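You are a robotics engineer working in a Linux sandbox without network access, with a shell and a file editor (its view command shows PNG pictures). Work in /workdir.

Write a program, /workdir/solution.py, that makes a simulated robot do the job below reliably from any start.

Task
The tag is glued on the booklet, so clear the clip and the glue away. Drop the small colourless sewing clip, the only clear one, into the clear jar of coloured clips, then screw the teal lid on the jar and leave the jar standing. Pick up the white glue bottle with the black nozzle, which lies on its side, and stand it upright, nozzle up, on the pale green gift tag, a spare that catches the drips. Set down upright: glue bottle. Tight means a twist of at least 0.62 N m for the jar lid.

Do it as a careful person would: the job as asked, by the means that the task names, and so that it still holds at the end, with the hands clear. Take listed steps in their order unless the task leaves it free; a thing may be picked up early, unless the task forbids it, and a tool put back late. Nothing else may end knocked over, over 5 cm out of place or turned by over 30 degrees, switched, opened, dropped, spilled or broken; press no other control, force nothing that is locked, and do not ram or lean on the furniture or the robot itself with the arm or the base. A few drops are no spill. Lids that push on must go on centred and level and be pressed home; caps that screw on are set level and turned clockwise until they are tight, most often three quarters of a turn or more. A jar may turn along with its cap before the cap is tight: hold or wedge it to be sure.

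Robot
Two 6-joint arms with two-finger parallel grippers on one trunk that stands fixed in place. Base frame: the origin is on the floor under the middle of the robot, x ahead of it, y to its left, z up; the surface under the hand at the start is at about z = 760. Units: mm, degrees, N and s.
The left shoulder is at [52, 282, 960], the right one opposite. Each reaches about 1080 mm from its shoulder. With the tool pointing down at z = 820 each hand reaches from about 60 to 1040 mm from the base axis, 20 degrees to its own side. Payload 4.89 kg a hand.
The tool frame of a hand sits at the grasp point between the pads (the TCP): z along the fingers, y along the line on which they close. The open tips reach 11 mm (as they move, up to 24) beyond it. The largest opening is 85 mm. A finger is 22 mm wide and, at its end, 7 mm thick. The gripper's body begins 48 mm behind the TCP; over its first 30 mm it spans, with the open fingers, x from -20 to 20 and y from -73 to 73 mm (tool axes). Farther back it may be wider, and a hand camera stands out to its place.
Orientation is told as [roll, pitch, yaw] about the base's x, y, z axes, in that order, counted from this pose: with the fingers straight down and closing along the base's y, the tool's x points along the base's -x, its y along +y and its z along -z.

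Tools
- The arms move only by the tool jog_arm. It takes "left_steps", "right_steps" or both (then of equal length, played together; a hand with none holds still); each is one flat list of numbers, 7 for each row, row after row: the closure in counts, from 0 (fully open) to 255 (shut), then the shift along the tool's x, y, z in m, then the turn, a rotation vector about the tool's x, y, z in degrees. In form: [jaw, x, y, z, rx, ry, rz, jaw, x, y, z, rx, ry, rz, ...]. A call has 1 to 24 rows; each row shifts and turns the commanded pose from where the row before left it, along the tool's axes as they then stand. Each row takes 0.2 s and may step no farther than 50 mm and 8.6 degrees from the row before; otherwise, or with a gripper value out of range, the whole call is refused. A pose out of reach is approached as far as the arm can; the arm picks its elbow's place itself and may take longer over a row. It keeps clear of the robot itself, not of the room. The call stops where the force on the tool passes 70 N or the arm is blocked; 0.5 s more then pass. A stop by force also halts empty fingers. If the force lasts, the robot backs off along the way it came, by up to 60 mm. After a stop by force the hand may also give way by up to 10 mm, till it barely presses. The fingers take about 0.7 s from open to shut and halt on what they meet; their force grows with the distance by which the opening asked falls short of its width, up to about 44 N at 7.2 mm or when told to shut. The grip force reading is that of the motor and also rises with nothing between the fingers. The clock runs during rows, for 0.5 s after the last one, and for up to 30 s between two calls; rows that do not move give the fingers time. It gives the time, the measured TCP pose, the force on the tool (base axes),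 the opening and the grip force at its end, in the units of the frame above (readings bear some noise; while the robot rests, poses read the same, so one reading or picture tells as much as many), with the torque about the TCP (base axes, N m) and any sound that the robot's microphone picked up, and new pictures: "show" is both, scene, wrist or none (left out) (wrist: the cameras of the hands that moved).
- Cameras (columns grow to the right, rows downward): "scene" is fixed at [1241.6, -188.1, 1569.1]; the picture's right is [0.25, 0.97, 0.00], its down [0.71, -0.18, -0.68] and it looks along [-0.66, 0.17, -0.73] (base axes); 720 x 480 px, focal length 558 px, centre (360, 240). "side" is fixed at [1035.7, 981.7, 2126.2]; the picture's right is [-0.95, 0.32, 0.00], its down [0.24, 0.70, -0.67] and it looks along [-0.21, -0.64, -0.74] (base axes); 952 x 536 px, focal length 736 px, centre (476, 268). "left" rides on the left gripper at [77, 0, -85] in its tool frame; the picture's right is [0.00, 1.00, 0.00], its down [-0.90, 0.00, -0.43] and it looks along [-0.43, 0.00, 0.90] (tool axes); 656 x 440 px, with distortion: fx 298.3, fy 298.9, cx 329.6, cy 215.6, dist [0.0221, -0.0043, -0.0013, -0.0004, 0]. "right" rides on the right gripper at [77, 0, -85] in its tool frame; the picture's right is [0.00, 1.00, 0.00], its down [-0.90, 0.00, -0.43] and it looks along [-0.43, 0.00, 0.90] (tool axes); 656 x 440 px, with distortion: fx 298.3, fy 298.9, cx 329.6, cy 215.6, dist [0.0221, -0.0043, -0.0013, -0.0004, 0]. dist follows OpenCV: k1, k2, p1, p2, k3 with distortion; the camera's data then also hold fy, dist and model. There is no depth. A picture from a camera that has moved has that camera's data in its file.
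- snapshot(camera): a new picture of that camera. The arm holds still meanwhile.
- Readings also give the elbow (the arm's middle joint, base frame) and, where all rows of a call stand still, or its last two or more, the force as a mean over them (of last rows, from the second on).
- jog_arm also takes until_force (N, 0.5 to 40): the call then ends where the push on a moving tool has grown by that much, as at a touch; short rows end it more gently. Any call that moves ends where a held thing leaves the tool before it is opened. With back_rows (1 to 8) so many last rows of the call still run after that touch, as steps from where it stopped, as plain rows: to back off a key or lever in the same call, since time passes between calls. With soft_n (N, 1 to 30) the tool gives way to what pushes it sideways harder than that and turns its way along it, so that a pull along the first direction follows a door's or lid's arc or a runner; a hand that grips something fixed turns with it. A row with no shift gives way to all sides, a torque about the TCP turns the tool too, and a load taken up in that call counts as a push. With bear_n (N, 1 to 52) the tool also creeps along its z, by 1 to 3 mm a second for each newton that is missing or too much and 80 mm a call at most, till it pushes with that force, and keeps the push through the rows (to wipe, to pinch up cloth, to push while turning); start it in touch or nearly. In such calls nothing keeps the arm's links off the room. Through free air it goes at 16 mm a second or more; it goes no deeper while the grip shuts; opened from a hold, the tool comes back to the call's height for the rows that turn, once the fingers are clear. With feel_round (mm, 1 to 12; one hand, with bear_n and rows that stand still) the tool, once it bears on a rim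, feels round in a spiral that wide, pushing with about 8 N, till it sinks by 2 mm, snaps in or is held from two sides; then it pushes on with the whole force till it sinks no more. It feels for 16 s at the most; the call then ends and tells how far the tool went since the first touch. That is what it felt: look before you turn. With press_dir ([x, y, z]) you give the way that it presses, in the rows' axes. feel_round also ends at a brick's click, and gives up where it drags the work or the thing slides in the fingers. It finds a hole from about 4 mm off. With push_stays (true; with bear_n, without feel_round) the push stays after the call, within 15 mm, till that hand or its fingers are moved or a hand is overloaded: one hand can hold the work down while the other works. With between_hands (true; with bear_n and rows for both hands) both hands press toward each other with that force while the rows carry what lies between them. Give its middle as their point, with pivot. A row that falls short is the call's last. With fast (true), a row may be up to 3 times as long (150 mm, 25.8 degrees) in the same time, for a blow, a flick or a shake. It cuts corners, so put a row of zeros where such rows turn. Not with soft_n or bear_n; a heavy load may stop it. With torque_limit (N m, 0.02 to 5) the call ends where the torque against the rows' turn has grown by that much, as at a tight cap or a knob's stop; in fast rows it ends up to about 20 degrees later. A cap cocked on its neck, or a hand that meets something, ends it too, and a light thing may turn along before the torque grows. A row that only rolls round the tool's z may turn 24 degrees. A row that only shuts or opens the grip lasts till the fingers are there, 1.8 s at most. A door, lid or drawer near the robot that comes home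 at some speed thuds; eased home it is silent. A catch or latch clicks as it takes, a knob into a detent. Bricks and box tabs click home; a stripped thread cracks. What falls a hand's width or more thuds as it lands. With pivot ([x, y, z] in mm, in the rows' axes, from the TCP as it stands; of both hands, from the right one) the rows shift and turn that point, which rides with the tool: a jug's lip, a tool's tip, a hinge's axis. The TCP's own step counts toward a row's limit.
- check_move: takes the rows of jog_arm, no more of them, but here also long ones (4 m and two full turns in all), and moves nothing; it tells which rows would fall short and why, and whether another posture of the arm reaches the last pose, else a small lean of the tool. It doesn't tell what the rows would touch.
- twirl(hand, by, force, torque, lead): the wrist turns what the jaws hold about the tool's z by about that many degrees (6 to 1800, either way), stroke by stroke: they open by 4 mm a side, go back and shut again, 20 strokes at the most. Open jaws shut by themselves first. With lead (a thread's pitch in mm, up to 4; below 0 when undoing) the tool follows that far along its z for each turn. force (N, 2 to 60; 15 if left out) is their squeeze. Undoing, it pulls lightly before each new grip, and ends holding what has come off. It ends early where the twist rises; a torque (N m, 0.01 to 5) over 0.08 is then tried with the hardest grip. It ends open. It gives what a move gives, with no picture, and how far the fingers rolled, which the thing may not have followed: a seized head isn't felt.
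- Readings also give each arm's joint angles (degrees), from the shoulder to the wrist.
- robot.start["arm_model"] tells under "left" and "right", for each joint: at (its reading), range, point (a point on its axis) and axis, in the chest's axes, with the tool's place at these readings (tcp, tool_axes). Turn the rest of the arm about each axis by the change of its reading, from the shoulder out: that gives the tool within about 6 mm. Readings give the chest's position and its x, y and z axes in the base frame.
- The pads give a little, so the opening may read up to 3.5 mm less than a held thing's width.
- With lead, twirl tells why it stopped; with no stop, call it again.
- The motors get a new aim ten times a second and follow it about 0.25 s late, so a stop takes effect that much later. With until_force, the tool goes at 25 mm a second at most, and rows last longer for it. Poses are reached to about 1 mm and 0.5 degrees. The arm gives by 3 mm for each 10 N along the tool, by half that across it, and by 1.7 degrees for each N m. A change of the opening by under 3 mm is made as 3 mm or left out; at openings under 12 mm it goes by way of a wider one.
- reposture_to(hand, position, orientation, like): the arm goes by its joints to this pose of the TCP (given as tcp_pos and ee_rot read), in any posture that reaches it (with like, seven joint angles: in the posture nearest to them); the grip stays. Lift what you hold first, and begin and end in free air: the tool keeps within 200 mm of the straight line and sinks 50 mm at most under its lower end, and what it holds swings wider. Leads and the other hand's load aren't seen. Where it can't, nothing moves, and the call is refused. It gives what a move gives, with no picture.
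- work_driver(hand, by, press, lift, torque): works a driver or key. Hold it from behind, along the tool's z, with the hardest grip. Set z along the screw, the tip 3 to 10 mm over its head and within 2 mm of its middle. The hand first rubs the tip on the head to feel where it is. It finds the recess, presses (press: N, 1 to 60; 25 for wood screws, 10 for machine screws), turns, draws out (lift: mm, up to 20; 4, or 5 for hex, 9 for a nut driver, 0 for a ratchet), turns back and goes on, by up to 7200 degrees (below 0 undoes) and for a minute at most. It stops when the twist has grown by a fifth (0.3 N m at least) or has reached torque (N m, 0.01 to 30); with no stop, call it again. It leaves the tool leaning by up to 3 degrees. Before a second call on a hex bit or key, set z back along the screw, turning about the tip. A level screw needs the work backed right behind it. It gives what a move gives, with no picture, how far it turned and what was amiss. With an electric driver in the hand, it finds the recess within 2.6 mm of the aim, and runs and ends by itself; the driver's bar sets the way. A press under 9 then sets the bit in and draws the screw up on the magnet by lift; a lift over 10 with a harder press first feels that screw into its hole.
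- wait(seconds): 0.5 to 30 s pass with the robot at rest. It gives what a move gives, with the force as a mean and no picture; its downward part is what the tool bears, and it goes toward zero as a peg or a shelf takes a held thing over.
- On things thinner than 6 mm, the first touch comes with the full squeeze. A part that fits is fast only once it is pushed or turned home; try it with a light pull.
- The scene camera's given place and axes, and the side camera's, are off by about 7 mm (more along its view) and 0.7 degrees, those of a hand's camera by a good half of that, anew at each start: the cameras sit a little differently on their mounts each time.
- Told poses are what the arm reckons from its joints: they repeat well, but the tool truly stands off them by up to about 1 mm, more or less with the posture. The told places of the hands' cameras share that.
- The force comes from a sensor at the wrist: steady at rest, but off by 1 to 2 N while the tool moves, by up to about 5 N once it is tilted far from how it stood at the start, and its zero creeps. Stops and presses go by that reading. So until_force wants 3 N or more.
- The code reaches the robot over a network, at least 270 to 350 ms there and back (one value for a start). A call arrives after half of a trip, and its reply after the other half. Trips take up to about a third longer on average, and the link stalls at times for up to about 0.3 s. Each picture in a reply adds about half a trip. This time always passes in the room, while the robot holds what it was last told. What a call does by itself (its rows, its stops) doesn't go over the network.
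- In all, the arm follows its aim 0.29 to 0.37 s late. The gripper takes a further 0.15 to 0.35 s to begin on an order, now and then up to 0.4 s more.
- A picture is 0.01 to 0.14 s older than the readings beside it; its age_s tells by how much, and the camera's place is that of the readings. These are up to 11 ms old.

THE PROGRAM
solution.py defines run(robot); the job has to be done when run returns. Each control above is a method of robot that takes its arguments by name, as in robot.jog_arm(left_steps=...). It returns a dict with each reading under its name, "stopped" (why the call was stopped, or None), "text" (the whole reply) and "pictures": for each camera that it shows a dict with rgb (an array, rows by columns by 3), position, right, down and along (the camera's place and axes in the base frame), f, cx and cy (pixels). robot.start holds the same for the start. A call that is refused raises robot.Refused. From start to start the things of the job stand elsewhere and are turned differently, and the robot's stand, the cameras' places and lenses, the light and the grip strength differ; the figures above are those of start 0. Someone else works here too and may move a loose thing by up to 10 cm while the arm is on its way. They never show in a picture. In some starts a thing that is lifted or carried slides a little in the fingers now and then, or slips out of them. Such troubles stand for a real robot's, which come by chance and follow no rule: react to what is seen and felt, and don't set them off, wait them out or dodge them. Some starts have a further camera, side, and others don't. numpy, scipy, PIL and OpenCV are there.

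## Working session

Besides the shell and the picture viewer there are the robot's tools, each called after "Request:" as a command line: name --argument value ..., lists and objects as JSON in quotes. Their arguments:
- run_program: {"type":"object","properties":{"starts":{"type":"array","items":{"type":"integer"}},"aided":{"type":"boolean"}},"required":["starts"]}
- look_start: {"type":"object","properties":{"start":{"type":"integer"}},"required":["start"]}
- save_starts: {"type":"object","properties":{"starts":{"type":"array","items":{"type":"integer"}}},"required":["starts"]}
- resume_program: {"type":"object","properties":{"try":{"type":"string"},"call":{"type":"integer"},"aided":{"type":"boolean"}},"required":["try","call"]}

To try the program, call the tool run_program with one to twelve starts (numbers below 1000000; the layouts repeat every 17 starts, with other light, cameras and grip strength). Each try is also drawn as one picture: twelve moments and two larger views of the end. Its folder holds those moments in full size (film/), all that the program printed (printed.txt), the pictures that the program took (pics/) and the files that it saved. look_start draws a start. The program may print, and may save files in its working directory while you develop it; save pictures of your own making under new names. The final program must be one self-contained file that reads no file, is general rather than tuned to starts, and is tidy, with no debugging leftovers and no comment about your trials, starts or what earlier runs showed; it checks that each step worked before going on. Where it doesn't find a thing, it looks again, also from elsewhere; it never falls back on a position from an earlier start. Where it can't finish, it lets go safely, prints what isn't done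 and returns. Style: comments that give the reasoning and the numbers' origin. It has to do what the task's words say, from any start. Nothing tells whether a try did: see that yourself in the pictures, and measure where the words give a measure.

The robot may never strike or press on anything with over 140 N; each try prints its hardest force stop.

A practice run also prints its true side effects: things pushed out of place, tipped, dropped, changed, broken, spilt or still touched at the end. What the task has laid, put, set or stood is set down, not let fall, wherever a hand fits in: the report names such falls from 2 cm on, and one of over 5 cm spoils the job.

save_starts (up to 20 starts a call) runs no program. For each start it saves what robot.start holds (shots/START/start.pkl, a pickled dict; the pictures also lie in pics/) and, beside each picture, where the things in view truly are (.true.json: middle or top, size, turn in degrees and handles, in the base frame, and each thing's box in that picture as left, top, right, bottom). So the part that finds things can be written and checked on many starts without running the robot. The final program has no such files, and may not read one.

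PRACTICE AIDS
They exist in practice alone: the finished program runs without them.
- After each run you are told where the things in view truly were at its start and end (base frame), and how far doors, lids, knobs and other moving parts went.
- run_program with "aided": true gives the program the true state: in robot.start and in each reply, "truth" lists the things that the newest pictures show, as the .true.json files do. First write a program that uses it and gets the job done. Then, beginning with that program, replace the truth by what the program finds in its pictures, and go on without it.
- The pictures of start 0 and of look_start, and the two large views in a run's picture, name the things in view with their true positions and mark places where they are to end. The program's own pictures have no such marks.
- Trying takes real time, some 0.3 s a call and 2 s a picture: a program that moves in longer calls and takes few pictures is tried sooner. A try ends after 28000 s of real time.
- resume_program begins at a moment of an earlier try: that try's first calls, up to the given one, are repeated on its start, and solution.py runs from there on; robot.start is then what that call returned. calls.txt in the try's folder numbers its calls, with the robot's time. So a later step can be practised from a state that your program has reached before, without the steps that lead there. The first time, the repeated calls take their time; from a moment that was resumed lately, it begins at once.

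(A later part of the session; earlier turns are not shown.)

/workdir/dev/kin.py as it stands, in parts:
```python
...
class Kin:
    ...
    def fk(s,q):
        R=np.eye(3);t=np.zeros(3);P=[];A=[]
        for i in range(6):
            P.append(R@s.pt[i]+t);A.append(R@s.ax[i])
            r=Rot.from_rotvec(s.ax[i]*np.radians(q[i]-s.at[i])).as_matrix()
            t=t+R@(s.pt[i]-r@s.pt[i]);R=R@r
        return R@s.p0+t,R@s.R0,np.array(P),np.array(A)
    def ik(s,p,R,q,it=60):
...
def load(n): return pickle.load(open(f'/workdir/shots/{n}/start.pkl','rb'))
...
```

View /workdir/view/a.png

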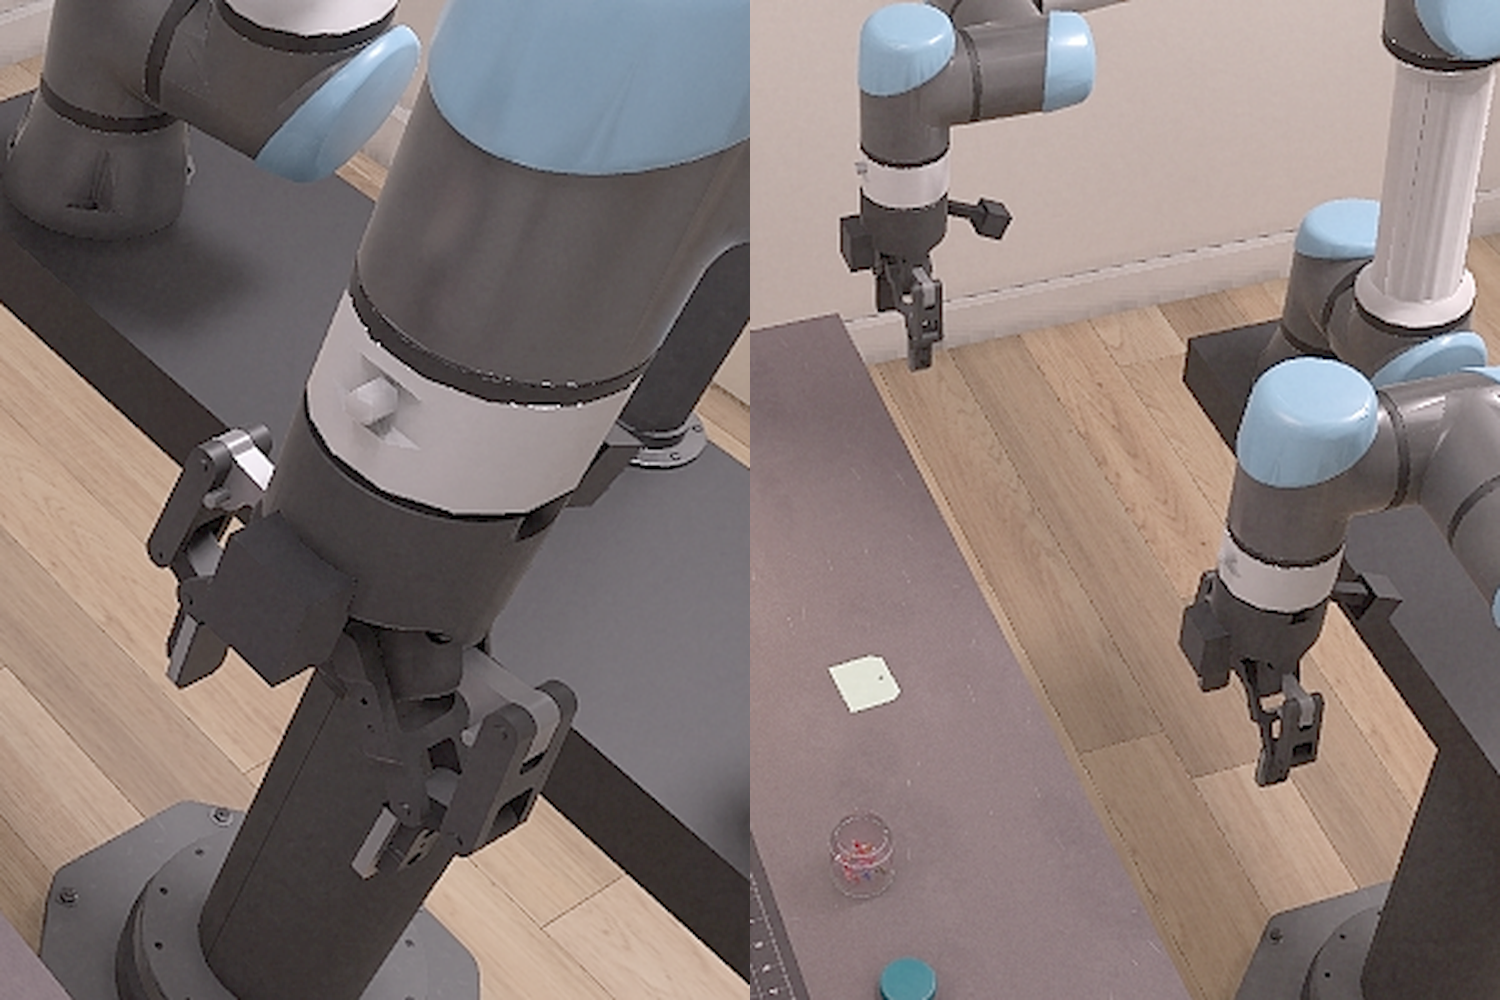

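```bash
cd /workdir/dev; cat > t2.py <<'EOF'
from kin import *
def ray(s,cam,u,v,off):
    p=load(s)['pictures'][cam]
    d=p['along']+p['right']*(u-p['cx'])/p['f']+p['down']*(v-p['cy'])/p['f']
    return p['position']-np.array([*off,0]),d/np.linalg.norm(d)
def tri(rs):
    A=sum(np.eye(3)-np.outer(d,d) for o,d in rs);b=sum((np.eye(3)-np.outer(d,d))@o for o,d in rs)
    return np.linalg.solve(A,b)
# lamp shade rim centre
print('lamp',tri([ray(0,'side',296,62,(0,0)),ray(5,'scene',360,225,(-50,50))]))
# shelf front top edge: intersect planes
def plane(s,cam,a,b,off):
    o,d1=ray(s,cam,*a,off);_,d2=ray(s,cam,*b,off);n=np.cross(d1,d2);return n/np.linalg.norm(n),o
pl=[plane(0,'side',(203,77),(268,535),(0,0)),plane(1,'side',(0,527),(950,470),(0,0)),plane(0,'scene',(440,478),(719,398),(0,0)),plane(3,'scene',(600,478),(719,180),(0,50))]
A=np.array([[n[0],n[2]] for n,o in pl]);b=np.array([n@o for n,o in pl]);print('shelf x,z',np.linalg.lstsq(A,b,rcond=None)[0])
def hit(s,cam,u,v,z,off):
    o,d=ray(s,cam,u,v,off);return o+d*(z-o[2])/d[2]
print('front edge',hit(1,'side',60,248,760,(0,0)),hit(1,'side',862,207,760,(0,0)))
print('mat',hit(1,'side',628,364,762,(0,0)),hit(1,'side',340,379,762,(0,0)))
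EOF
python3 t2.py
```

```text
lamp [ 966.46 -496.05 1224.04]
shelf x,z [1158.62 1302.18]
front edge [ 523.88 -773.03  760.  ] [504.83 797.04 760.  ]
mat [826.59 247.5  762.  ] [ 827.17 -216.94  762.  ]
```

```bash
cd /workdir/dev; cat > core0.py <<'EOF'
import numpy as np, cv2, pickle, time
from scipy.spatial.transform import Rotation as Rot
np.set_printoptions(suppress=True,precision=2,linewidth=160)
R0=np.diag([-1.,1,-1])
def rpy(r=0,p=0,y=0): return Rot.from_euler('xyz',[r,p,y],degrees=True).as_matrix()@R0
def frame(z,x):
    z=np.array(z,float);z/=np.linalg.norm(z);x=np.array(x,float);x=x-z*(x@z);x/=np.linalg.norm(x)
    return np.column_stack([x,np.cross(z,x),z])
class Bot:
    def __init__(s,robot):
        s.r=robot;s.s=robot.start;s.jaw={'left':0,'right':0};s.truth={}
    def pose(s,h): return np.array(s.s[h+'_tcp_pos'],float),rpy(*s.s[h+'_ee_rot'])
    def rows(s,h,way,jaw,step=45,turn=8):
        p,R=s.pose(h);out=[]
        for p1,R1 in way:
            p1=np.array(p1,float);rv=Rot.from_matrix(R.T@R1).as_rotvec()
            n=int(max(1,np.ceil(np.linalg.norm(p1-p)/step),np.ceil(np.degrees(np.linalg.norm(rv))/turn)))
            d=(p1-p)/n
            for k in range(n):
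                out.append([jaw,*(R.T@d/1000),*np.degrees(rv/n)]);R=R@Rot.from_rotvec(rv/n).as_matrix()
            p=p1
        return out
    def jog(s,h,rows,**k):
        for i in range(0,len(rows),24):
            s.s=s.r.jog_arm(**{h+'_steps':[float(v) for r in rows[i:i+24] for v in r]},**k)
            if s.s['stopped']: print('stopped',s.s['stopped']);break
        return s.s
    def go(s,h,p,R=None,jaw=None,step=45,turn=8,**k):
        if R is None: R=s.pose(h)[1]
        if jaw is not None: s.jaw[h]=jaw
        s.jog(h,s.rows(h,[(p,R)],s.jaw[h],step,turn),**k)
        p1,R1=s.pose(h)
        print(h,'go',np.array(p,float),'err',p1-p,'rot %.2f'%np.degrees(Rot.from_matrix(R1.T@R).magnitude()),'F',s.s[h+'_wrist_force'],'q',s.s[h+'_joint angles'],'t',s.s['t'])
    def grip(s,h,jaw):
        s.jaw[h]=jaw;s.jog(h,[[jaw,0,0,0,0,0,0]]);print(h,'jaw',jaw,s.s[h+'_opening'],s.s[h+'_gripper_force'],s.s['t'])
    def snap(s,c):
        r=s.r.snapshot(camera=c);return r
EOF
cat > e1.py <<'EOF'
def run(robot):
    b=Bot(robot);h='left'
    print(robot.start.get('truth'))
    b.go(h,[650,200,1000],rpy(0,0,0));r=b.snap(h);print(r.keys());print(r['text'])
    b.go(h,[760,100,1000],rpy(0,-15,0));b.snap(h)
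    b.go(h,[800,50,950],rpy(0,-15,0));b.snap(h)
    b.go(h,[880,132,860],rpy(0,-5,0));b.snap(h)
    b.go(h,[915,132,810],rpy(0,-5,0));b.snap(h)
    b.go(h,[880,132,900],rpy(0,-5,0))
    b.go(h,[750,30,900],rpy(0,0,0));b.snap(h)
    b.go(h,[750,30,860],rpy(0,0,0));b.snap(h)
    b.go(h,[810,30,880],rpy(0,10,0));b.snap(h)
    b.go(h,[750,160,860],rpy(0,0,0));b.snap(h)
    b.go(h,[750,160,860],rpy(0,0,90));b.snap(h)
    b.go(h,[750,160,860],rpy(0,0,-90));b.snap(h)
    b.go(h,[650,250,800],rpy(0,0,0))
    for jaw in (0,50,100,150,200,230,255):
        b.grip(h,jaw)
        b.go(h,[650,250,765],step=5,until_force=4)
        print(b.s['text'] if jaw==0 else '')
        b.s=robot.wait(seconds=0.5);print(b.s[h+'_tcp_pos'],b.s[h+'_wrist_force'],b.s[h+'_opening'])
        b.go(h,[650,250,792])
    b.snap(h)
EOF
cat core0.py e1.py > ../solution.py
```

```text
(no output)
```

Request:
run_program --starts '[0]' --aided true

```text
start 0: the program ran to its end; ended at 80 s after 53 calls; force stops 0; side effects: none; picture: runs/002_start0/film.png
truly, at the start (base frame, mm): sewing clip middle [915.0, 132.0, 765.0], turned -6.0 degrees; clip jar middle [750.0, 30.0, 793.0], turned -90.0 degrees; glue bottle middle [951.0, 14.0, 782.0], turned 146.0 degrees; plain gift tag middle [684.0, -191.0, 760.0], turned -86.0 degrees; tag end middle [657.0, -192.0, 760.0], turned to 0.0 degrees (shut 0.0, open 80.0); jar lid middle [750.0, 160.0, 766.0], turned -90.0 degrees
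truly, at the end (base frame, mm): sewing clip middle [864.0, 90.0, 765.0], turned 14.0 degrees; clip jar middle [750.0, 30.0, 793.0], turned -90.0 degrees; glue bottle middle [951.0, 14.0, 782.0], turned 146.0 degrees; plain gift tag middle [684.0, -191.0, 760.0], turned -86.0 degrees; jar lid middle [750.0, 160.0, 766.0], turned -90.0 degrees; sewing clip middle [750.0, 38.0, 779.0], turned 0.0 degrees; clip jaw middle [752.0, 35.0, 779.0], turned to -0.0 degrees (shut 0.0, open 32.0); clip jaw middle [737.0, 28.0, 769.0], turned to -0.0 degrees (shut 0.0, open 32.0); clip jaw middle [751.0, 32.0, 769.0], turned to -0.0 degrees (shut 0.0, open 32.0); sewing clip middle [752.0, 28.0, 789.0], turned -90.0 degrees; sewing clip middle [750.0, 25.0, 779.0], turned 0.0 degrees; clip jaw middle [749.0, 26.0, 789.0], turned to -0.0 degrees (shut 0.0, open 32.0); sewing clip middle [764.0, 30.0, 769.0], turned -90.0 degrees; clip jaw middle [762.0, 28.0, 769.0], turned to -0.0 degrees (shut 0.0, open 32.0); clip jaw middle [752.0, 22.0, 779.0], turned to -0.0 degrees (shut 0.0, open 32.0); clip jaw middle [866.0, 90.0, 767.0], turned to -0.0 degrees (shut 0.0, open 32.0)
truly, parts that move: tag end turns from 0 (shut) to 80 (open) degrees: 0 at the start, 0 to 0 on the way, -0 at the end; clip jaw turns from 0 (shut) to 32 (open) degrees: -0 at the start, -0 to -0 on the way, -0 at the end; clip jaw turns from 0 (shut) to 32 (open) degrees: -0 at the start, -0 to -0 on the way, -0 at the end; clip jaw turns from 0 (shut) to 32 (open) degrees: -0 at the start, -0 to -0 on the way, -0 at the end; clip jaw turns from 0 (shut) to 32 (open) degrees: -0 at the start, -0 to -0 on the way, -0 at the end; clip jaw turns from 0 (shut) to 32 (open) degrees: -0 at the start, -0 to -0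 on the way, -0 at the end; clip jaw turns from 0 (shut) to 32 (open) degrees: -0 at the start, -0 to -0 on the way, -0 at the end; clip jaw turns from 0 (shut) to 32 (open) degrees: -0 at the start, -0 to -0 on the way, -0 at the end
 32.6, 0.0, 104.0, 136.9, 89.9, 3.7] t 48.8
left jaw 100 52.5 0.0 50.8
stopped stopped in row 5 (left hand): the force on the tool changed by as much as was asked; the commanded pose now lies on the row's line, as far along as the tool got
left go [650. 250. 765.] err [ 0.5  0.  15.6] rot 0.14 F [0.1, -0.2, 0.7] q [3.5, 33.7, 0.0, 104.2, 138.2, 90.0, 3.7] t 52.7

[650.4, 250.0, 780.7] [0.1, 0.1, 0.5] 52.5
left go [650. 250. 792.] err [-0.3  0.1  0.2] rot 0.00 F [0.0, 0.0, -0.6] q [3.4, 32.5, 0.0, 104.1, 136.9, 89.9, 3.6] t 55.3
left jaw 150 35.1 0.2 57.0
stopped stopped in row 4 (left hand): the force on the tool changed by as much as was asked; the commanded pose now lies on the row's line, as far along as the tool got
left go [650. 250. 765.] err [ 0.1 -0.2 18.2] rot 0.10 F [-0.4, 0.0, 0.6] q [3.4, 33.5, 0.0, 104.2, 137.9, 90.0, 3.6] t 58.8

[650.0, 249.8, 783.3] [0.3, 0.1, 0.0] 35.1
left go [650. 250. 792.] err [-0.2  0.  -0.7] rot 0.00 F [-0.4, -0.2, -0.5] q [3.4, 32.6, 0.0, 104.1, 136.9, 89.9, 3.6] t 61.5
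left jaw 200 18.3 0.0 63.1
stopped stopped in row 4 (left hand): the force on the tool changed by as much as was asked; the commanded pose now lies on the row's line, as far along as the tool got
left go [650. 250. 765.] err [-0.2  0.  19.5] rot 0.10 F [0.0, -0.5, 0.3] q [3.4, 33.3, 0.0, 104.2, 137.8, 89.9, 3.6] t 64.8

[649.8, 250.0, 784.5] [-0.2, 0.0, 0.0] 18.3
left go [650. 250. 792.] err [-0.5  0.  -0.5] rot 0.10 F [0.2, 0.1, -0.2] q [3.4, 32.6, 0.0, 104.1, 136.9, 89.9, 3.6] t 67.4
left jaw 230 8.7 0.1 69.1
stopped stopped in row 4 (left hand): the force on the tool changed by as much as was asked; the commanded pose now lies on the row's line, as far along as the tool got
left go [650. 250. 765.] err [ 0.2  0.  19.6] rot 0.10 F [0.2, 0.0, 0.5] q [3.4, 33.3, 0.0, 104.2, 137.7, 89.9, 3.6] t 70.8

[650.1, 250.0, 784.6] [0.2, 0.2, -0.3] 8.7
left go [650. 250. 792.] err [-0.2  0.  -0.4] rot 0.10 F [0.2, -0.5, -0.8] q [3.4, 32.6, 0.0, 104.1, 136.9, 89.9, 3.6] t 73.5
left jaw 255 0.0 35.5 75.1
stopped stopped in row 4 (left hand): the force on the tool changed by as much as was asked; the commanded pose now lies on the row's line, as far along as the tool got
left go [650. 250. 765.] err [ 0.4 -0.2 19.1] rot 0.00 F [-0.2, -0.6, 0.4] q [3.4, 33.4, 0.0, 104.2, 137.7, 89.9, 3.6] t 76.8

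[650.3, 249.8, 784.1] [-0.3, -0.4, -0.1] 0.0
left go [650. 250. 792.] err [-0.8  0.1 -0.9] rot 0.00 F [0.2, -0.1, -0.1] q [3.4, 32.5, 0.0, 104.2, 136.9, 89.9, 3.6] t 79.5
```

```bash
cd /workdir/runs/002_start0; ls . pics | head -60; cut -c1-260 printed.txt | sed -n 2,75p; head -5 calls.txt | cut -c1-300
```

```text
.:
calls.txt
film
film.png
pics
printed.txt
solution.py

pics:
000_left.json
000_left.png
000_right.json
000_right.png
000_scene.json
000_scene.png
000_side.json
000_side.png
002_left.json
002_left.png
004_left.json
004_left.png
007_left.json
007_left.png
009_left.json
009_left.png
011_left.json
011_left.png
015_left.json
015_left.png
018_left.json
018_left.png
020_left.json
020_left.png
022_left.json
022_left.png
025_left.json
025_left.png
028_left.json
028_left.png
066_left.json
066_left.png
left go [ 650.  200. 1000.] err [-0.6  0.  -0.1] rot 0.10 F [0.1, -0.1, 0.0] q [8.2, 19.4, 0.0, 88.1, 107.5, 90.0, 8.2] t 1.9
dict_keys(['stopped', 'text', 'taken', 'truth', 'pictures'])
taken
left go [ 760.  100. 1000.] err [-0.3  0.3  0.2] rot 0.16 F [-0.4, 0.7, 0.6] q [15.9, 32.4, 0.0, 73.9, 120.7, 94.2, 15.5] t 4.3
left go [800.  50. 950.] err [ 0.7 -0.8  0.8] rot 0.19 F [-0.2, 0.6, 0.5] q [18.7, 42.8, 0.0, 63.8, 120.8, 94.9, 18.2] t 6.3
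left go [880. 132. 860.] err [-0.1 -0.1 -0.8] rot 0.59 F [-0.7, 0.2, 0.1] q [10.6, 57.5, 0.0, 46.8, 109.2, 90.5, 10.2] t 8.7
left go [915. 132. 810.] err [-0.1  0.1  0.3] rot 0.18 F [-0.5, 0.2, 0.0] q [10.4, 66.5, 0.0, 36.2, 107.7, 91.1, 10.4] t 10.9
left go [880. 132. 900.] err [ 0.1  0.2 -0.5] rot 0.18 F [-0.2, 0.3, 0.0] q [10.8, 56.0, 0.0, 43.5, 104.5, 91.1, 10.9] t 13.1
left go [750.  30. 900.] err [0.  0.2 0.7] rot 0.24 F [-0.2, 0.3, -0.1] q [19.8, 46.0, 0.0, 60.6, 106.5, 90.0, 20.0] t 15.0
left go [750.  30. 860.] err [ 0.1 -0.7  0.7] rot 0.36 F [0.4, -0.2, -0.2] q [19.8, 48.1, 0.0, 62.9, 110.9, 89.9, 19.5] t 16.9
left go [810.  30. 880.] err [-0.1  0.   0.3] rot 0.22 F [0.4, -0.8, -0.9] q [17.5, 63.8, 0.0, 28.0, 82.4, 87.1, 17.3] t 18.9
left go [750. 160. 860.] err [-0.2  0.2 -0.5] rot 0.20 F [-0.3, 0.1, -0.3] q [10.1, 40.6, 0.0, 76.9, 117.6, 89.8, 10.1] t 21.4
left go [750. 160. 860.] err [-0.2  0.  -0.4] rot 0.17 F [0.2, -0.2, -0.3] q [10.1, 40.7, 0.0, 76.7, 117.3, 89.9, 100.0] t 25.4
left go [750. 160. 860.] err [ 0.6  0.  -0.2] rot 0.14 F [0.2, 0.0, -0.3] q [10.2, 40.8, 0.0, 76.4, 117.1, 90.0, -79.9] t 31.6
left go [650. 250. 800.] err [-0.7 -0.1 -0.7] rot 0.44 F [0.1, -0.2, -0.4] q [3.4, 31.7, 0.0, 104.0, 136.1, 89.9, 3.7] t 35.7
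left jaw 0 85.2 0.0 36.9
stopped stopped in row 7 (left hand): the force on the tool changed by as much as was asked; the commanded pose now lies on the row's line, as far along as the tool got
left go [650. 250. 765.] err [1.1 0.5 6. ] rot 0.14 F [-0.2, -0.2, 0.8] q [3.4, 34.8, 0.0, 104.4, 139.4, 90.0, 3.6] t 39.5
t: 39.5
left_tcp_pos: [651.1, 250.5, 771.0]
left_ee_rot: [0.0, -0.2, 0.2]
left_wrist_force: [-0.2, -0.2, 0.8]
left_wrist_torque: [0.03, 0.01, 0.02]
left_opening: 85.2
left_gripper_force: 0.3
left_joint angles: [3.4, 34.8, 0.0, 104.4, 139.4, 90.0, 3.6]
left_elbow: [302.0, 398.9, 1309.2]
right_tcp_pos: [600.7, -300.3, 1100.1]
right_ee_rot: [0.0, -0.1, -0.1]
right_wrist_force: [0.7, 0.4, -0.2]
right_wrist_torque: [-0.06, 0.09, 0.0]
right_opening: 85.2
right_gripper_force: 0.0
right_joint angles: [-1.5, 6.4, 0.0, 89.5, 96.0, 90.0, -1.5]
right_elbow: [107.1, -413.9, 1382.1]
left joints allow a turn about the tool's z of: [170.0, -170.0]
chest position: [-0.1, 0.0, 960.0]
chest axes: [[1.0, 0.0, 0.0], [0.0, 1.0, 0.0], [0.0, 0.0, 1.0]]
stopped in row 7 (left hand): the force on the tool changed by as much as was asked; the commanded pose now lies on the row's line, as far along as the tool got
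[651.1, 250.5, 771.1] [0.1, 0.0, 0.4] 85.2
left go [650. 250. 792.] err [-1.1 -0.3 -0.4] rot 0.00 F [0.0, -0.1, -0.7] q [3.5, 32.5, 0.0, 104.2, 137.0, 89.9, 3.7] t 42.2
left jaw 50 68.4 0.1 44.1
stopped stopped in row 6 (left hand): the force on the tool changed by as much as was asked; the commanded pose now lies on the row's line, as far along as the tool got
left go [650. 250. 765.] err [-0.6 -0.1 11.9] rot 0.14 F [0.2, -0.7, 1.0] q [3.5, 34.0, 0.0, 104.4, 138.7, 90.0, 3.7] t 46.1

[649.4, 249.9, 777.0] [-0.2, -0.6, 0.1] 68.4
left go [650. 250. 792.] err [ 0.1 -0.6 -0.4] rot 0.00 F [-0.2, -0.3, -0.2] q [3.5, 32.6, 0.0, 104.0, 136.9, 89.9, 3.7] t 48.8
left jaw 100 52.5 0.0 50.8
stopped stopped in row 5 (left hand): the force on the tool changed by as much as was asked; the commanded pose now lies on the row's line, as far along as the tool got
left go [650. 250. 765.] err [ 0.5  0.  15.6] rot 0.14 F [0.1, -0.2, 0.7] q [3.5, 33.7, 0.0, 104.2, 138.2, 90.0, 3.7] t 52.7

[650.4, 250.0, 780.7] [0.1, 0.1, 0.5] 52.5
left go [650. 250. 792.] err [-0.3  0.1  0.2] rot 0.00 F [0.0, 0.0, -0.6] q [3.4, 32.5, 0.0, 104.1, 136.9, 89.9, 3.6] t 55.3
left jaw 150 35.1 0.2 57.0
stopped stopped in row 4 (left hand): the force on the tool changed by as much as was asked; the commanded pose now lies on the row's line, as far along as the tool got
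left go [650. 250. 765.] err [ 0.1 -0.2 18.2] rot 0.10 F [-0.4, 0.0, 0.6] q [3.4, 33.5, 0.0, 104.2, 137.9, 90.0, 3.6] t 58.8

[650.0, 249.8, 783.3] [0.3, 0.1, 0.0] 35.1
left go [650. 250. 792.] err [-0.2  0.  -0.7] rot 0.00 F [-0.4, -0.2, -0.5] q [3.4, 32.6, 0.0, 104.1, 136.9, 89.9, 3.6] t 61.5
left jaw 200 18.3 0.0 63.1
stopped stopped in row 4 (left hand): the force on the tool changed by as much as was asked; the commanded pose now lies on the row's line, as far along as the tool got
left go [650. 250. 765.] err [-0.2  0.  19.5] rot 0.10 F [0.0, -0.5, 0.3] q [3.4, 33.3, 0.0, 104.2, 137.8, 89.9, 3.6] t 64.8

[649.8, 250.0, 784.5] [-0.2, 0.0, 0.0] 18.3
left go [650. 250. 792.] err [-0.5  0.  -0.5] rot 0.10 F [0.2, 0.1, -0.2] q [3.4, 32.6, 0.0, 104.1, 136.9, 89.9, 3.6] t 67.4
left jaw 230 8.7 0.1 69.1
stopped stopped in row 4 (left hand): the force on the tool changed by as much as was asked; the commanded pose now lies on the row's line, as far along as the tool got
left go [650. 250. 765.] err [ 0.2  0.  19.6] rot 0.10 F [0.2, 0.0, 0.5] q [3.4, 33.3, 0.0, 104.2, 137.7, 89.9, 3.6] t 70.8

[650.1, 250.0, 784.6] [0.2, 0.2, -0.3] 8.7
left go [650. 250. 792.] err [-0.2  0.  -0.4] rot 0.10 F [0.2, -0.5, -0.8] q [3.4, 32.6, 0.0, 104.1, 136.9, 89.9, 3.6] t 73.5
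left jaw 255 0.0 35.5 75.1
stopped stopped in row 4 (left hand): the force on the tool changed by as much as was asked; the commanded pose now lies on the row's line, as far along as the tool got
left go [650. 250. 765.] err [ 0.4 -0.2 19.1] rot 0.00 F [-0.2, -0.6, 0.4] q [3.4, 33.4, 0.0, 104.2, 137.7, 89.9, 3.6] t 76.8
1 1.9 s jog_arm
2 2.3 s snapshot
3 4.3 s jog_arm
4 4.7 s snapshot
5 6.3 s jog_arm
```

```bash
cd /workdir; cat > dev/mont.py <<'EOF'
import sys
from PIL import Image, ImageDraw
def mont(files,out,cols=2,scale=1):
    ims=[Image.open(f).convert('RGB') if isinstance(f,str) else Image.fromarray(f) for f in files]
    ims=[i.resize((int(i.width*scale),int(i.height*scale)),Image.LANCZOS) for i in ims]
    W=max(i.width for i in ims);H=max(i.height for i in ims)
    M=Image.new('RGB',(W*cols,H*((len(ims)+cols-1)//cols)))
    for i,im in enumerate(ims):
        if isinstance(files[i],str): ImageDraw.Draw(im).text((3,3),files[i].split('/')[-1],fill=(255,255,0))
        M.paste(im,((i%cols)*W,(i//cols)*H))
    M.save(out)
if __name__=='__main__': mont(sys.argv[3:],'/workdir/view/a.png',int(sys.argv[1]),float(sys.argv[2]))
EOF
cd runs/002_start0/pics; python3 ../../../dev/mont.py 3 1 0{02,04,07,09,11,15,18,20,22}_left.png
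```

```text
(no output)
```

View /workdir/view/a.png

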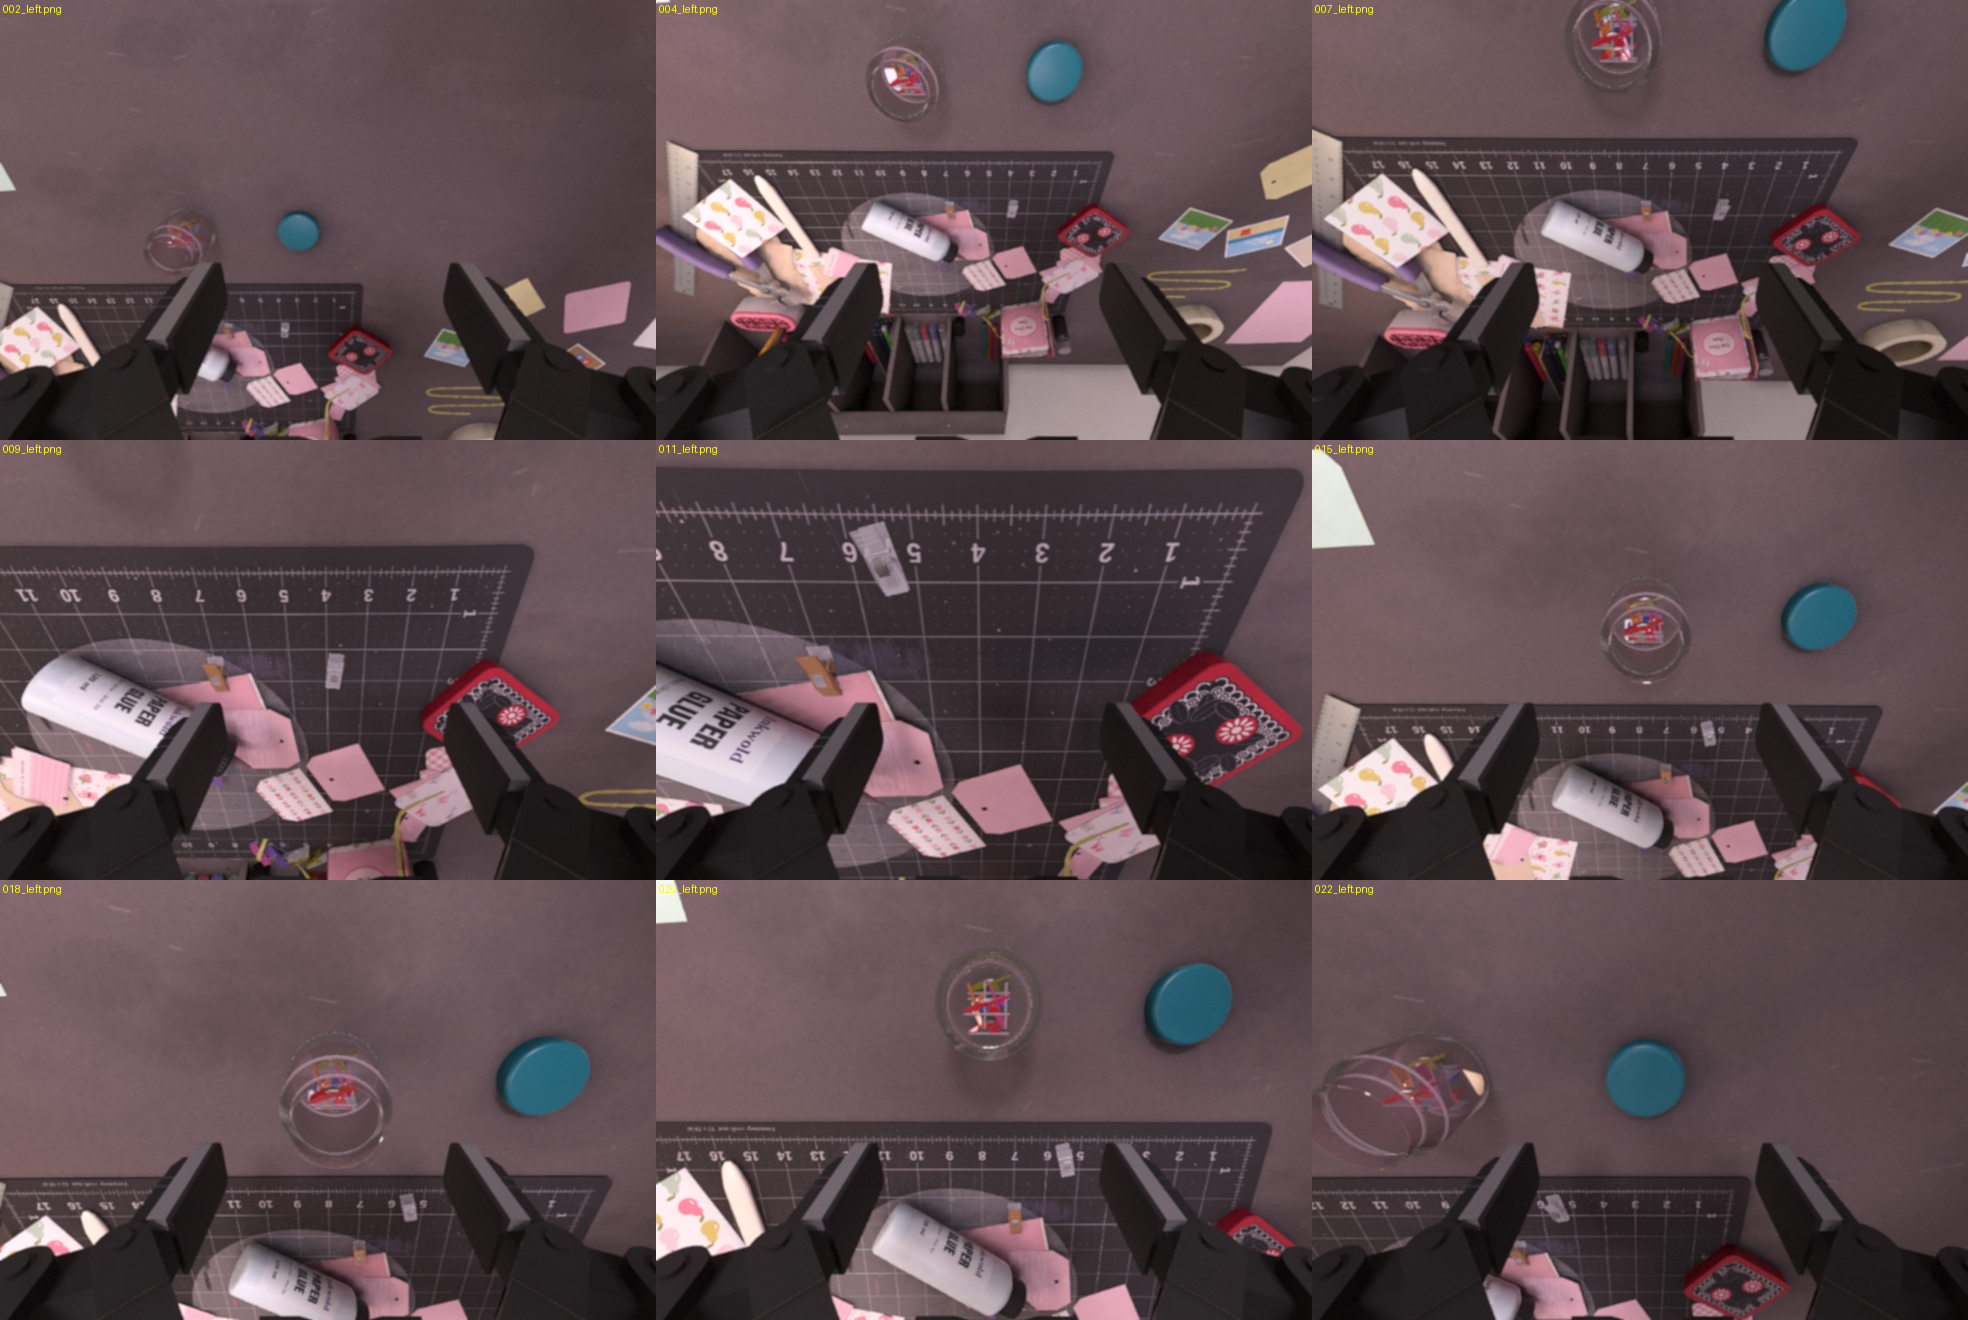

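```bash
cd /workdir/runs/002_start0/pics; python3 -c "
import sys;sys.path.insert(0,'/workdir/dev')
from mont import *
import numpy as np
def c(f,x,y,r=80): return np.array(Image.open(f).crop((x-r,y-r,x+r,y+r)))
mont([c('018_left.png',335,220),c('020_left.png',333,125),c('022_left.png',90,220,80),c('015_left.png',333,190),c('011_left.png',225,120),c('011_left.png',160,230)],'/workdir/view/a.png',3,3)
"; cat 011_left.json
```

```text
{"position": [831.1, 131.4, 887.5], "right": [-0.0015, 1.0, 0.0028], "down": [0.8613, -0.0001, 0.5081], "along": [0.5081, 0.0031, -0.8613], "f": 298.3, "cx": 329.6, "cy": 215.6, "fy": 298.9, "dist": [0.0221, -0.0043, -0.0013, -0.0004, 0], "model": "radial", "age_s": 0.047}
```

View /workdir/view/a.png

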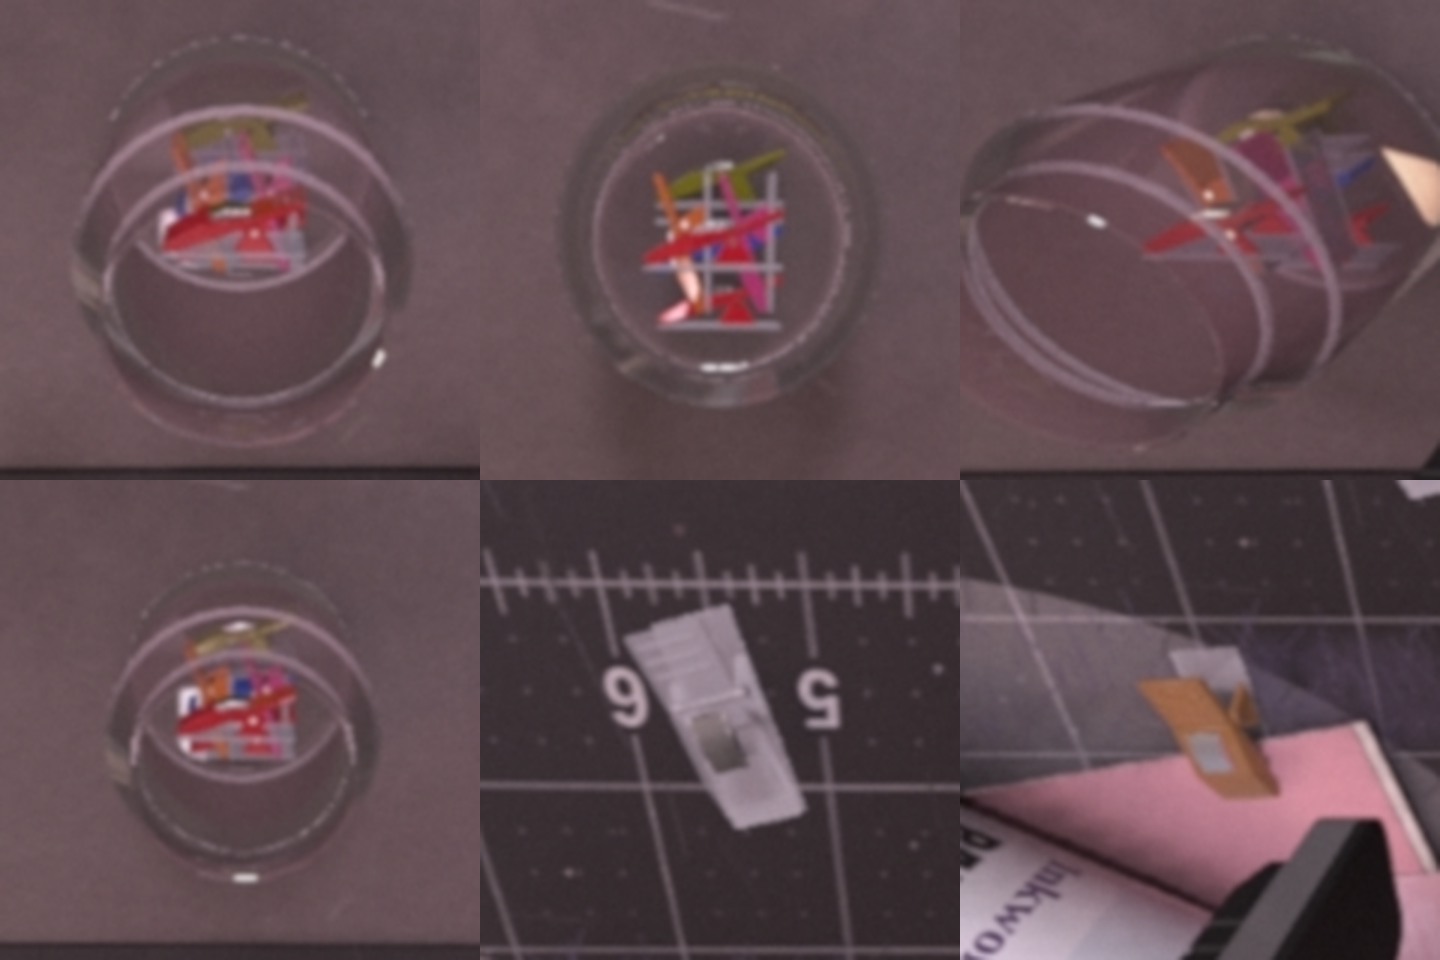

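```bash
cd /workdir/dev; cat > t3.py <<'EOF'
from kin import *
st=load(0);k=Kin(st,'right')
for J in [(750,30),(700,80),(800,30),(750,-20)]:
  for t in (10,15,20):
    for az in (80,90,100,110,120):
        z=np.array([np.cos(np.radians(t))*np.cos(np.radians(az)),np.cos(np.radians(t))*np.sin(np.radians(az)),-np.sin(np.radians(t))])
        R=frame(z,[0,0,1]);p=np.array([*J,787.])-8*z
        q=k.at.copy();p0,R0,_,_=k.fk(q);rv=Rot.from_matrix(R0.T@R).as_rotvec()
        for f in np.linspace(0,1,20): q,ok=k.ik(p0+(p-p0)*f,R0@Rot.from_rotvec(rv*f).as_matrix(),q)
        _,_,P,A=k.fk(q)
        if J==(750,30) or t==15 and az==100: print(J,t,az,ok,q,P[3],P[4],p-242*z)
EOF
python3 t3.py
cat > e2.py <<'EOF'
def hold_R(az,t):
    a,t=np.radians([az,t]);return frame([np.cos(t)*np.cos(a),np.cos(t)*np.sin(a),-np.sin(t)],[0,0,1])
def tr(b,name):
    r=b.r.snapshot(camera='left')
    return [t for t in r['truth']['things'] if t['name']==name] if isinstance(r['truth'],dict) else [t for t in r['truth'] if t['name']==name]
def run(robot):
    b=Bot(robot);h='left';g='right'
    J=np.array([750,30.]);L=np.array([750,160.])
    R=hold_R(100,15);z=R[:,2];p=np.array([*J,788])-8*z;zh=np.array([z[0],z[1],0])
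    b.go(g,p-zh*90+[0,0,80],R)
    b.go(g,p-zh*90,R,step=25);b.snap(g)
    b.go(g,p,R,step=15,until_force=8);b.snap(g)
    b.grip(g,255);print(b.s['text']);b.snap(g)
    b.go(h,[*L,860],rpy(0,0,-45));print(tr(b,'jar lid'),tr(b,'clip jar'))
    b.go(h,[*L,783],rpy(0,0,-45),jaw=50,step=20)
    b.grip(h,255);b.snap(h)
    b.go(h,[*L,870],step=20);b.snap(h)
    b.go(h,[*J,870],rpy(0,0,-45),step=25);b.snap(h);b.snap('scene');b.snap('side');b.snap(g)
    b.go(h,[*J,852],rpy(0,0,-45),step=10)
    b.go(h,[*J,830],rpy(0,0,-45),step=2,until_force=5);print(b.s['text']);print(tr(b,'jar lid'),tr(b,'clip jar'));b.snap(g)
    for i in range(6):
        b.jog(h,[[255,0,0,0,0,0,3]]*5,bear_n=5,torque_limit=0.3)
        print(b.s[h+'_tcp_pos'],b.s[h+'_ee_rot'],b.s[h+'_wrist_force'],b.s[h+'_wrist_torque'],b.s[g+'_wrist_torque'],b.s['t'],b.s['text'].split('\n')[-1])
    print(tr(b,'jar lid'),tr(b,'clip jar'));b.snap('scene');b.snap('side');b.snap(g)
EOF
cat core0.py e2.py > ../solution.py
```

```text
(750, 30) 10 80 True [  6.41  73.71  74.64 206.38  19.14 149.47] [ 668.86 -344.57  745.57] [ 654.69 -218.42  745.57] [ 707.25 -212.46  830.41]
(750, 30) 10 90 True [  5.73  70.02  75.73 175.24  11.5  119.99] [ 676.09 -351.23  781.17] [ 663.43 -224.92  781.17] [ 750.   -216.2   830.41]
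(750, 30) 10 100 True [  5.69  63.82  71.32 112.01  10.88  66.49] [ 713.82 -347.92  869.67] [ 701.25 -221.6   869.67] [ 792.75 -212.46  830.41]
(750, 30) 10 110 True [ 6.19 69.14 51.62 67.21 16.99 35.23] [ 788.8  -334.    910.85] [ 775.13 -207.79  910.85] [ 834.21 -201.35  830.41]
(750, 30) 10 120 True [ 7.14 80.27 26.09 40.77 24.85 22.38] [ 847.85 -314.35  921.48] [ 832.09 -188.39  921.48] [ 873.1  -183.22  830.41]
(750, 30) 15 80 True [  6.8   68.91  79.67 195.75  22.37 139.39] [ 655.63 -341.96  778.36] [ 640.61 -215.91  778.36] [ 708.07 -207.81  851.7 ]
(750, 30) 15 90 True [  6.11  65.85  78.64 166.13  16.16 112.44] [ 671.11 -347.63  814.8 ] [ 657.62 -221.4   814.8 ] [ 750.   -211.48  851.7 ]
(750, 30) 15 100 True [  6.05  62.68  72.57 120.81  15.5   75.03] [ 709.01 -344.28  876.63] [ 695.65 -218.04  876.63] [ 791.93 -207.81  851.7 ]
(750, 30) 15 110 True [ 6.52 66.26 56.78 82.01 20.06 47.18] [ 772.05 -331.64  917.34] [ 757.65 -205.51  917.34] [ 832.59 -196.92  851.7 ]
(750, 30) 15 120 True [ 7.44 74.98 35.39 55.3  26.87 31.92] [ 830.37 -312.45  933.7 ] [ 813.96 -186.57  933.7 ] [ 870.74 -179.13  851.7 ]
(750, 30) 20 80 True [  7.34  64.9   82.75 186.96  26.22 132.38] [ 648.69 -337.2   809.17] [ 632.5  -211.29  809.17] [ 709.21 -201.35  872.51]
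(750, 30) 20 90 True [  6.63  62.79  79.99 160.37  21.02 108.76] [ 670.01 -342.06  842.25] [ 655.36 -215.97  842.25] [ 750.   -204.92  872.51]
(750, 30) 20 100 True [  6.54  61.36  73.17 125.12  20.27  79.97] [ 707.24 -338.76  888.84] [ 692.78 -212.64  888.84] [ 790.79 -201.35  872.51]
(750, 30) 20 110 True [ 6.98 64.26 59.79 92.28 23.71 55.93] [ 761.38 -327.13  925.14] [ 745.97 -201.12  925.14] [ 830.35 -190.76  872.51]
(750, 30) 20 120 True [ 7.85 71.36 41.37 66.72 29.5  40.03] [ 815.99 -308.73  944.45] [ 798.66 -182.97  944.45] [ 867.46 -173.45  872.51]
(700, 80) 15 100 True [ 10.47  62.37  79.52 143.62  15.    91.78] [ 666.72 -300.83  848.67] [ 643.67 -176.    848.67] [ 741.93 -157.81  851.7 ]
(800, 30) 15 100 True [  5.67  67.91  60.02 112.18  15.59  73.67] [ 758.7  -343.67  878.84] [ 746.18 -217.35  878.84] [ 841.93 -207.81  851.7 ]
(750, -20) 15 100 True [  2.2   60.18  74.27 107.57  16.86  62.1 ] [ 707.66 -388.13  896.89] [ 702.79 -261.28  896.89] [ 791.93 -257.81  851.7 ]
```

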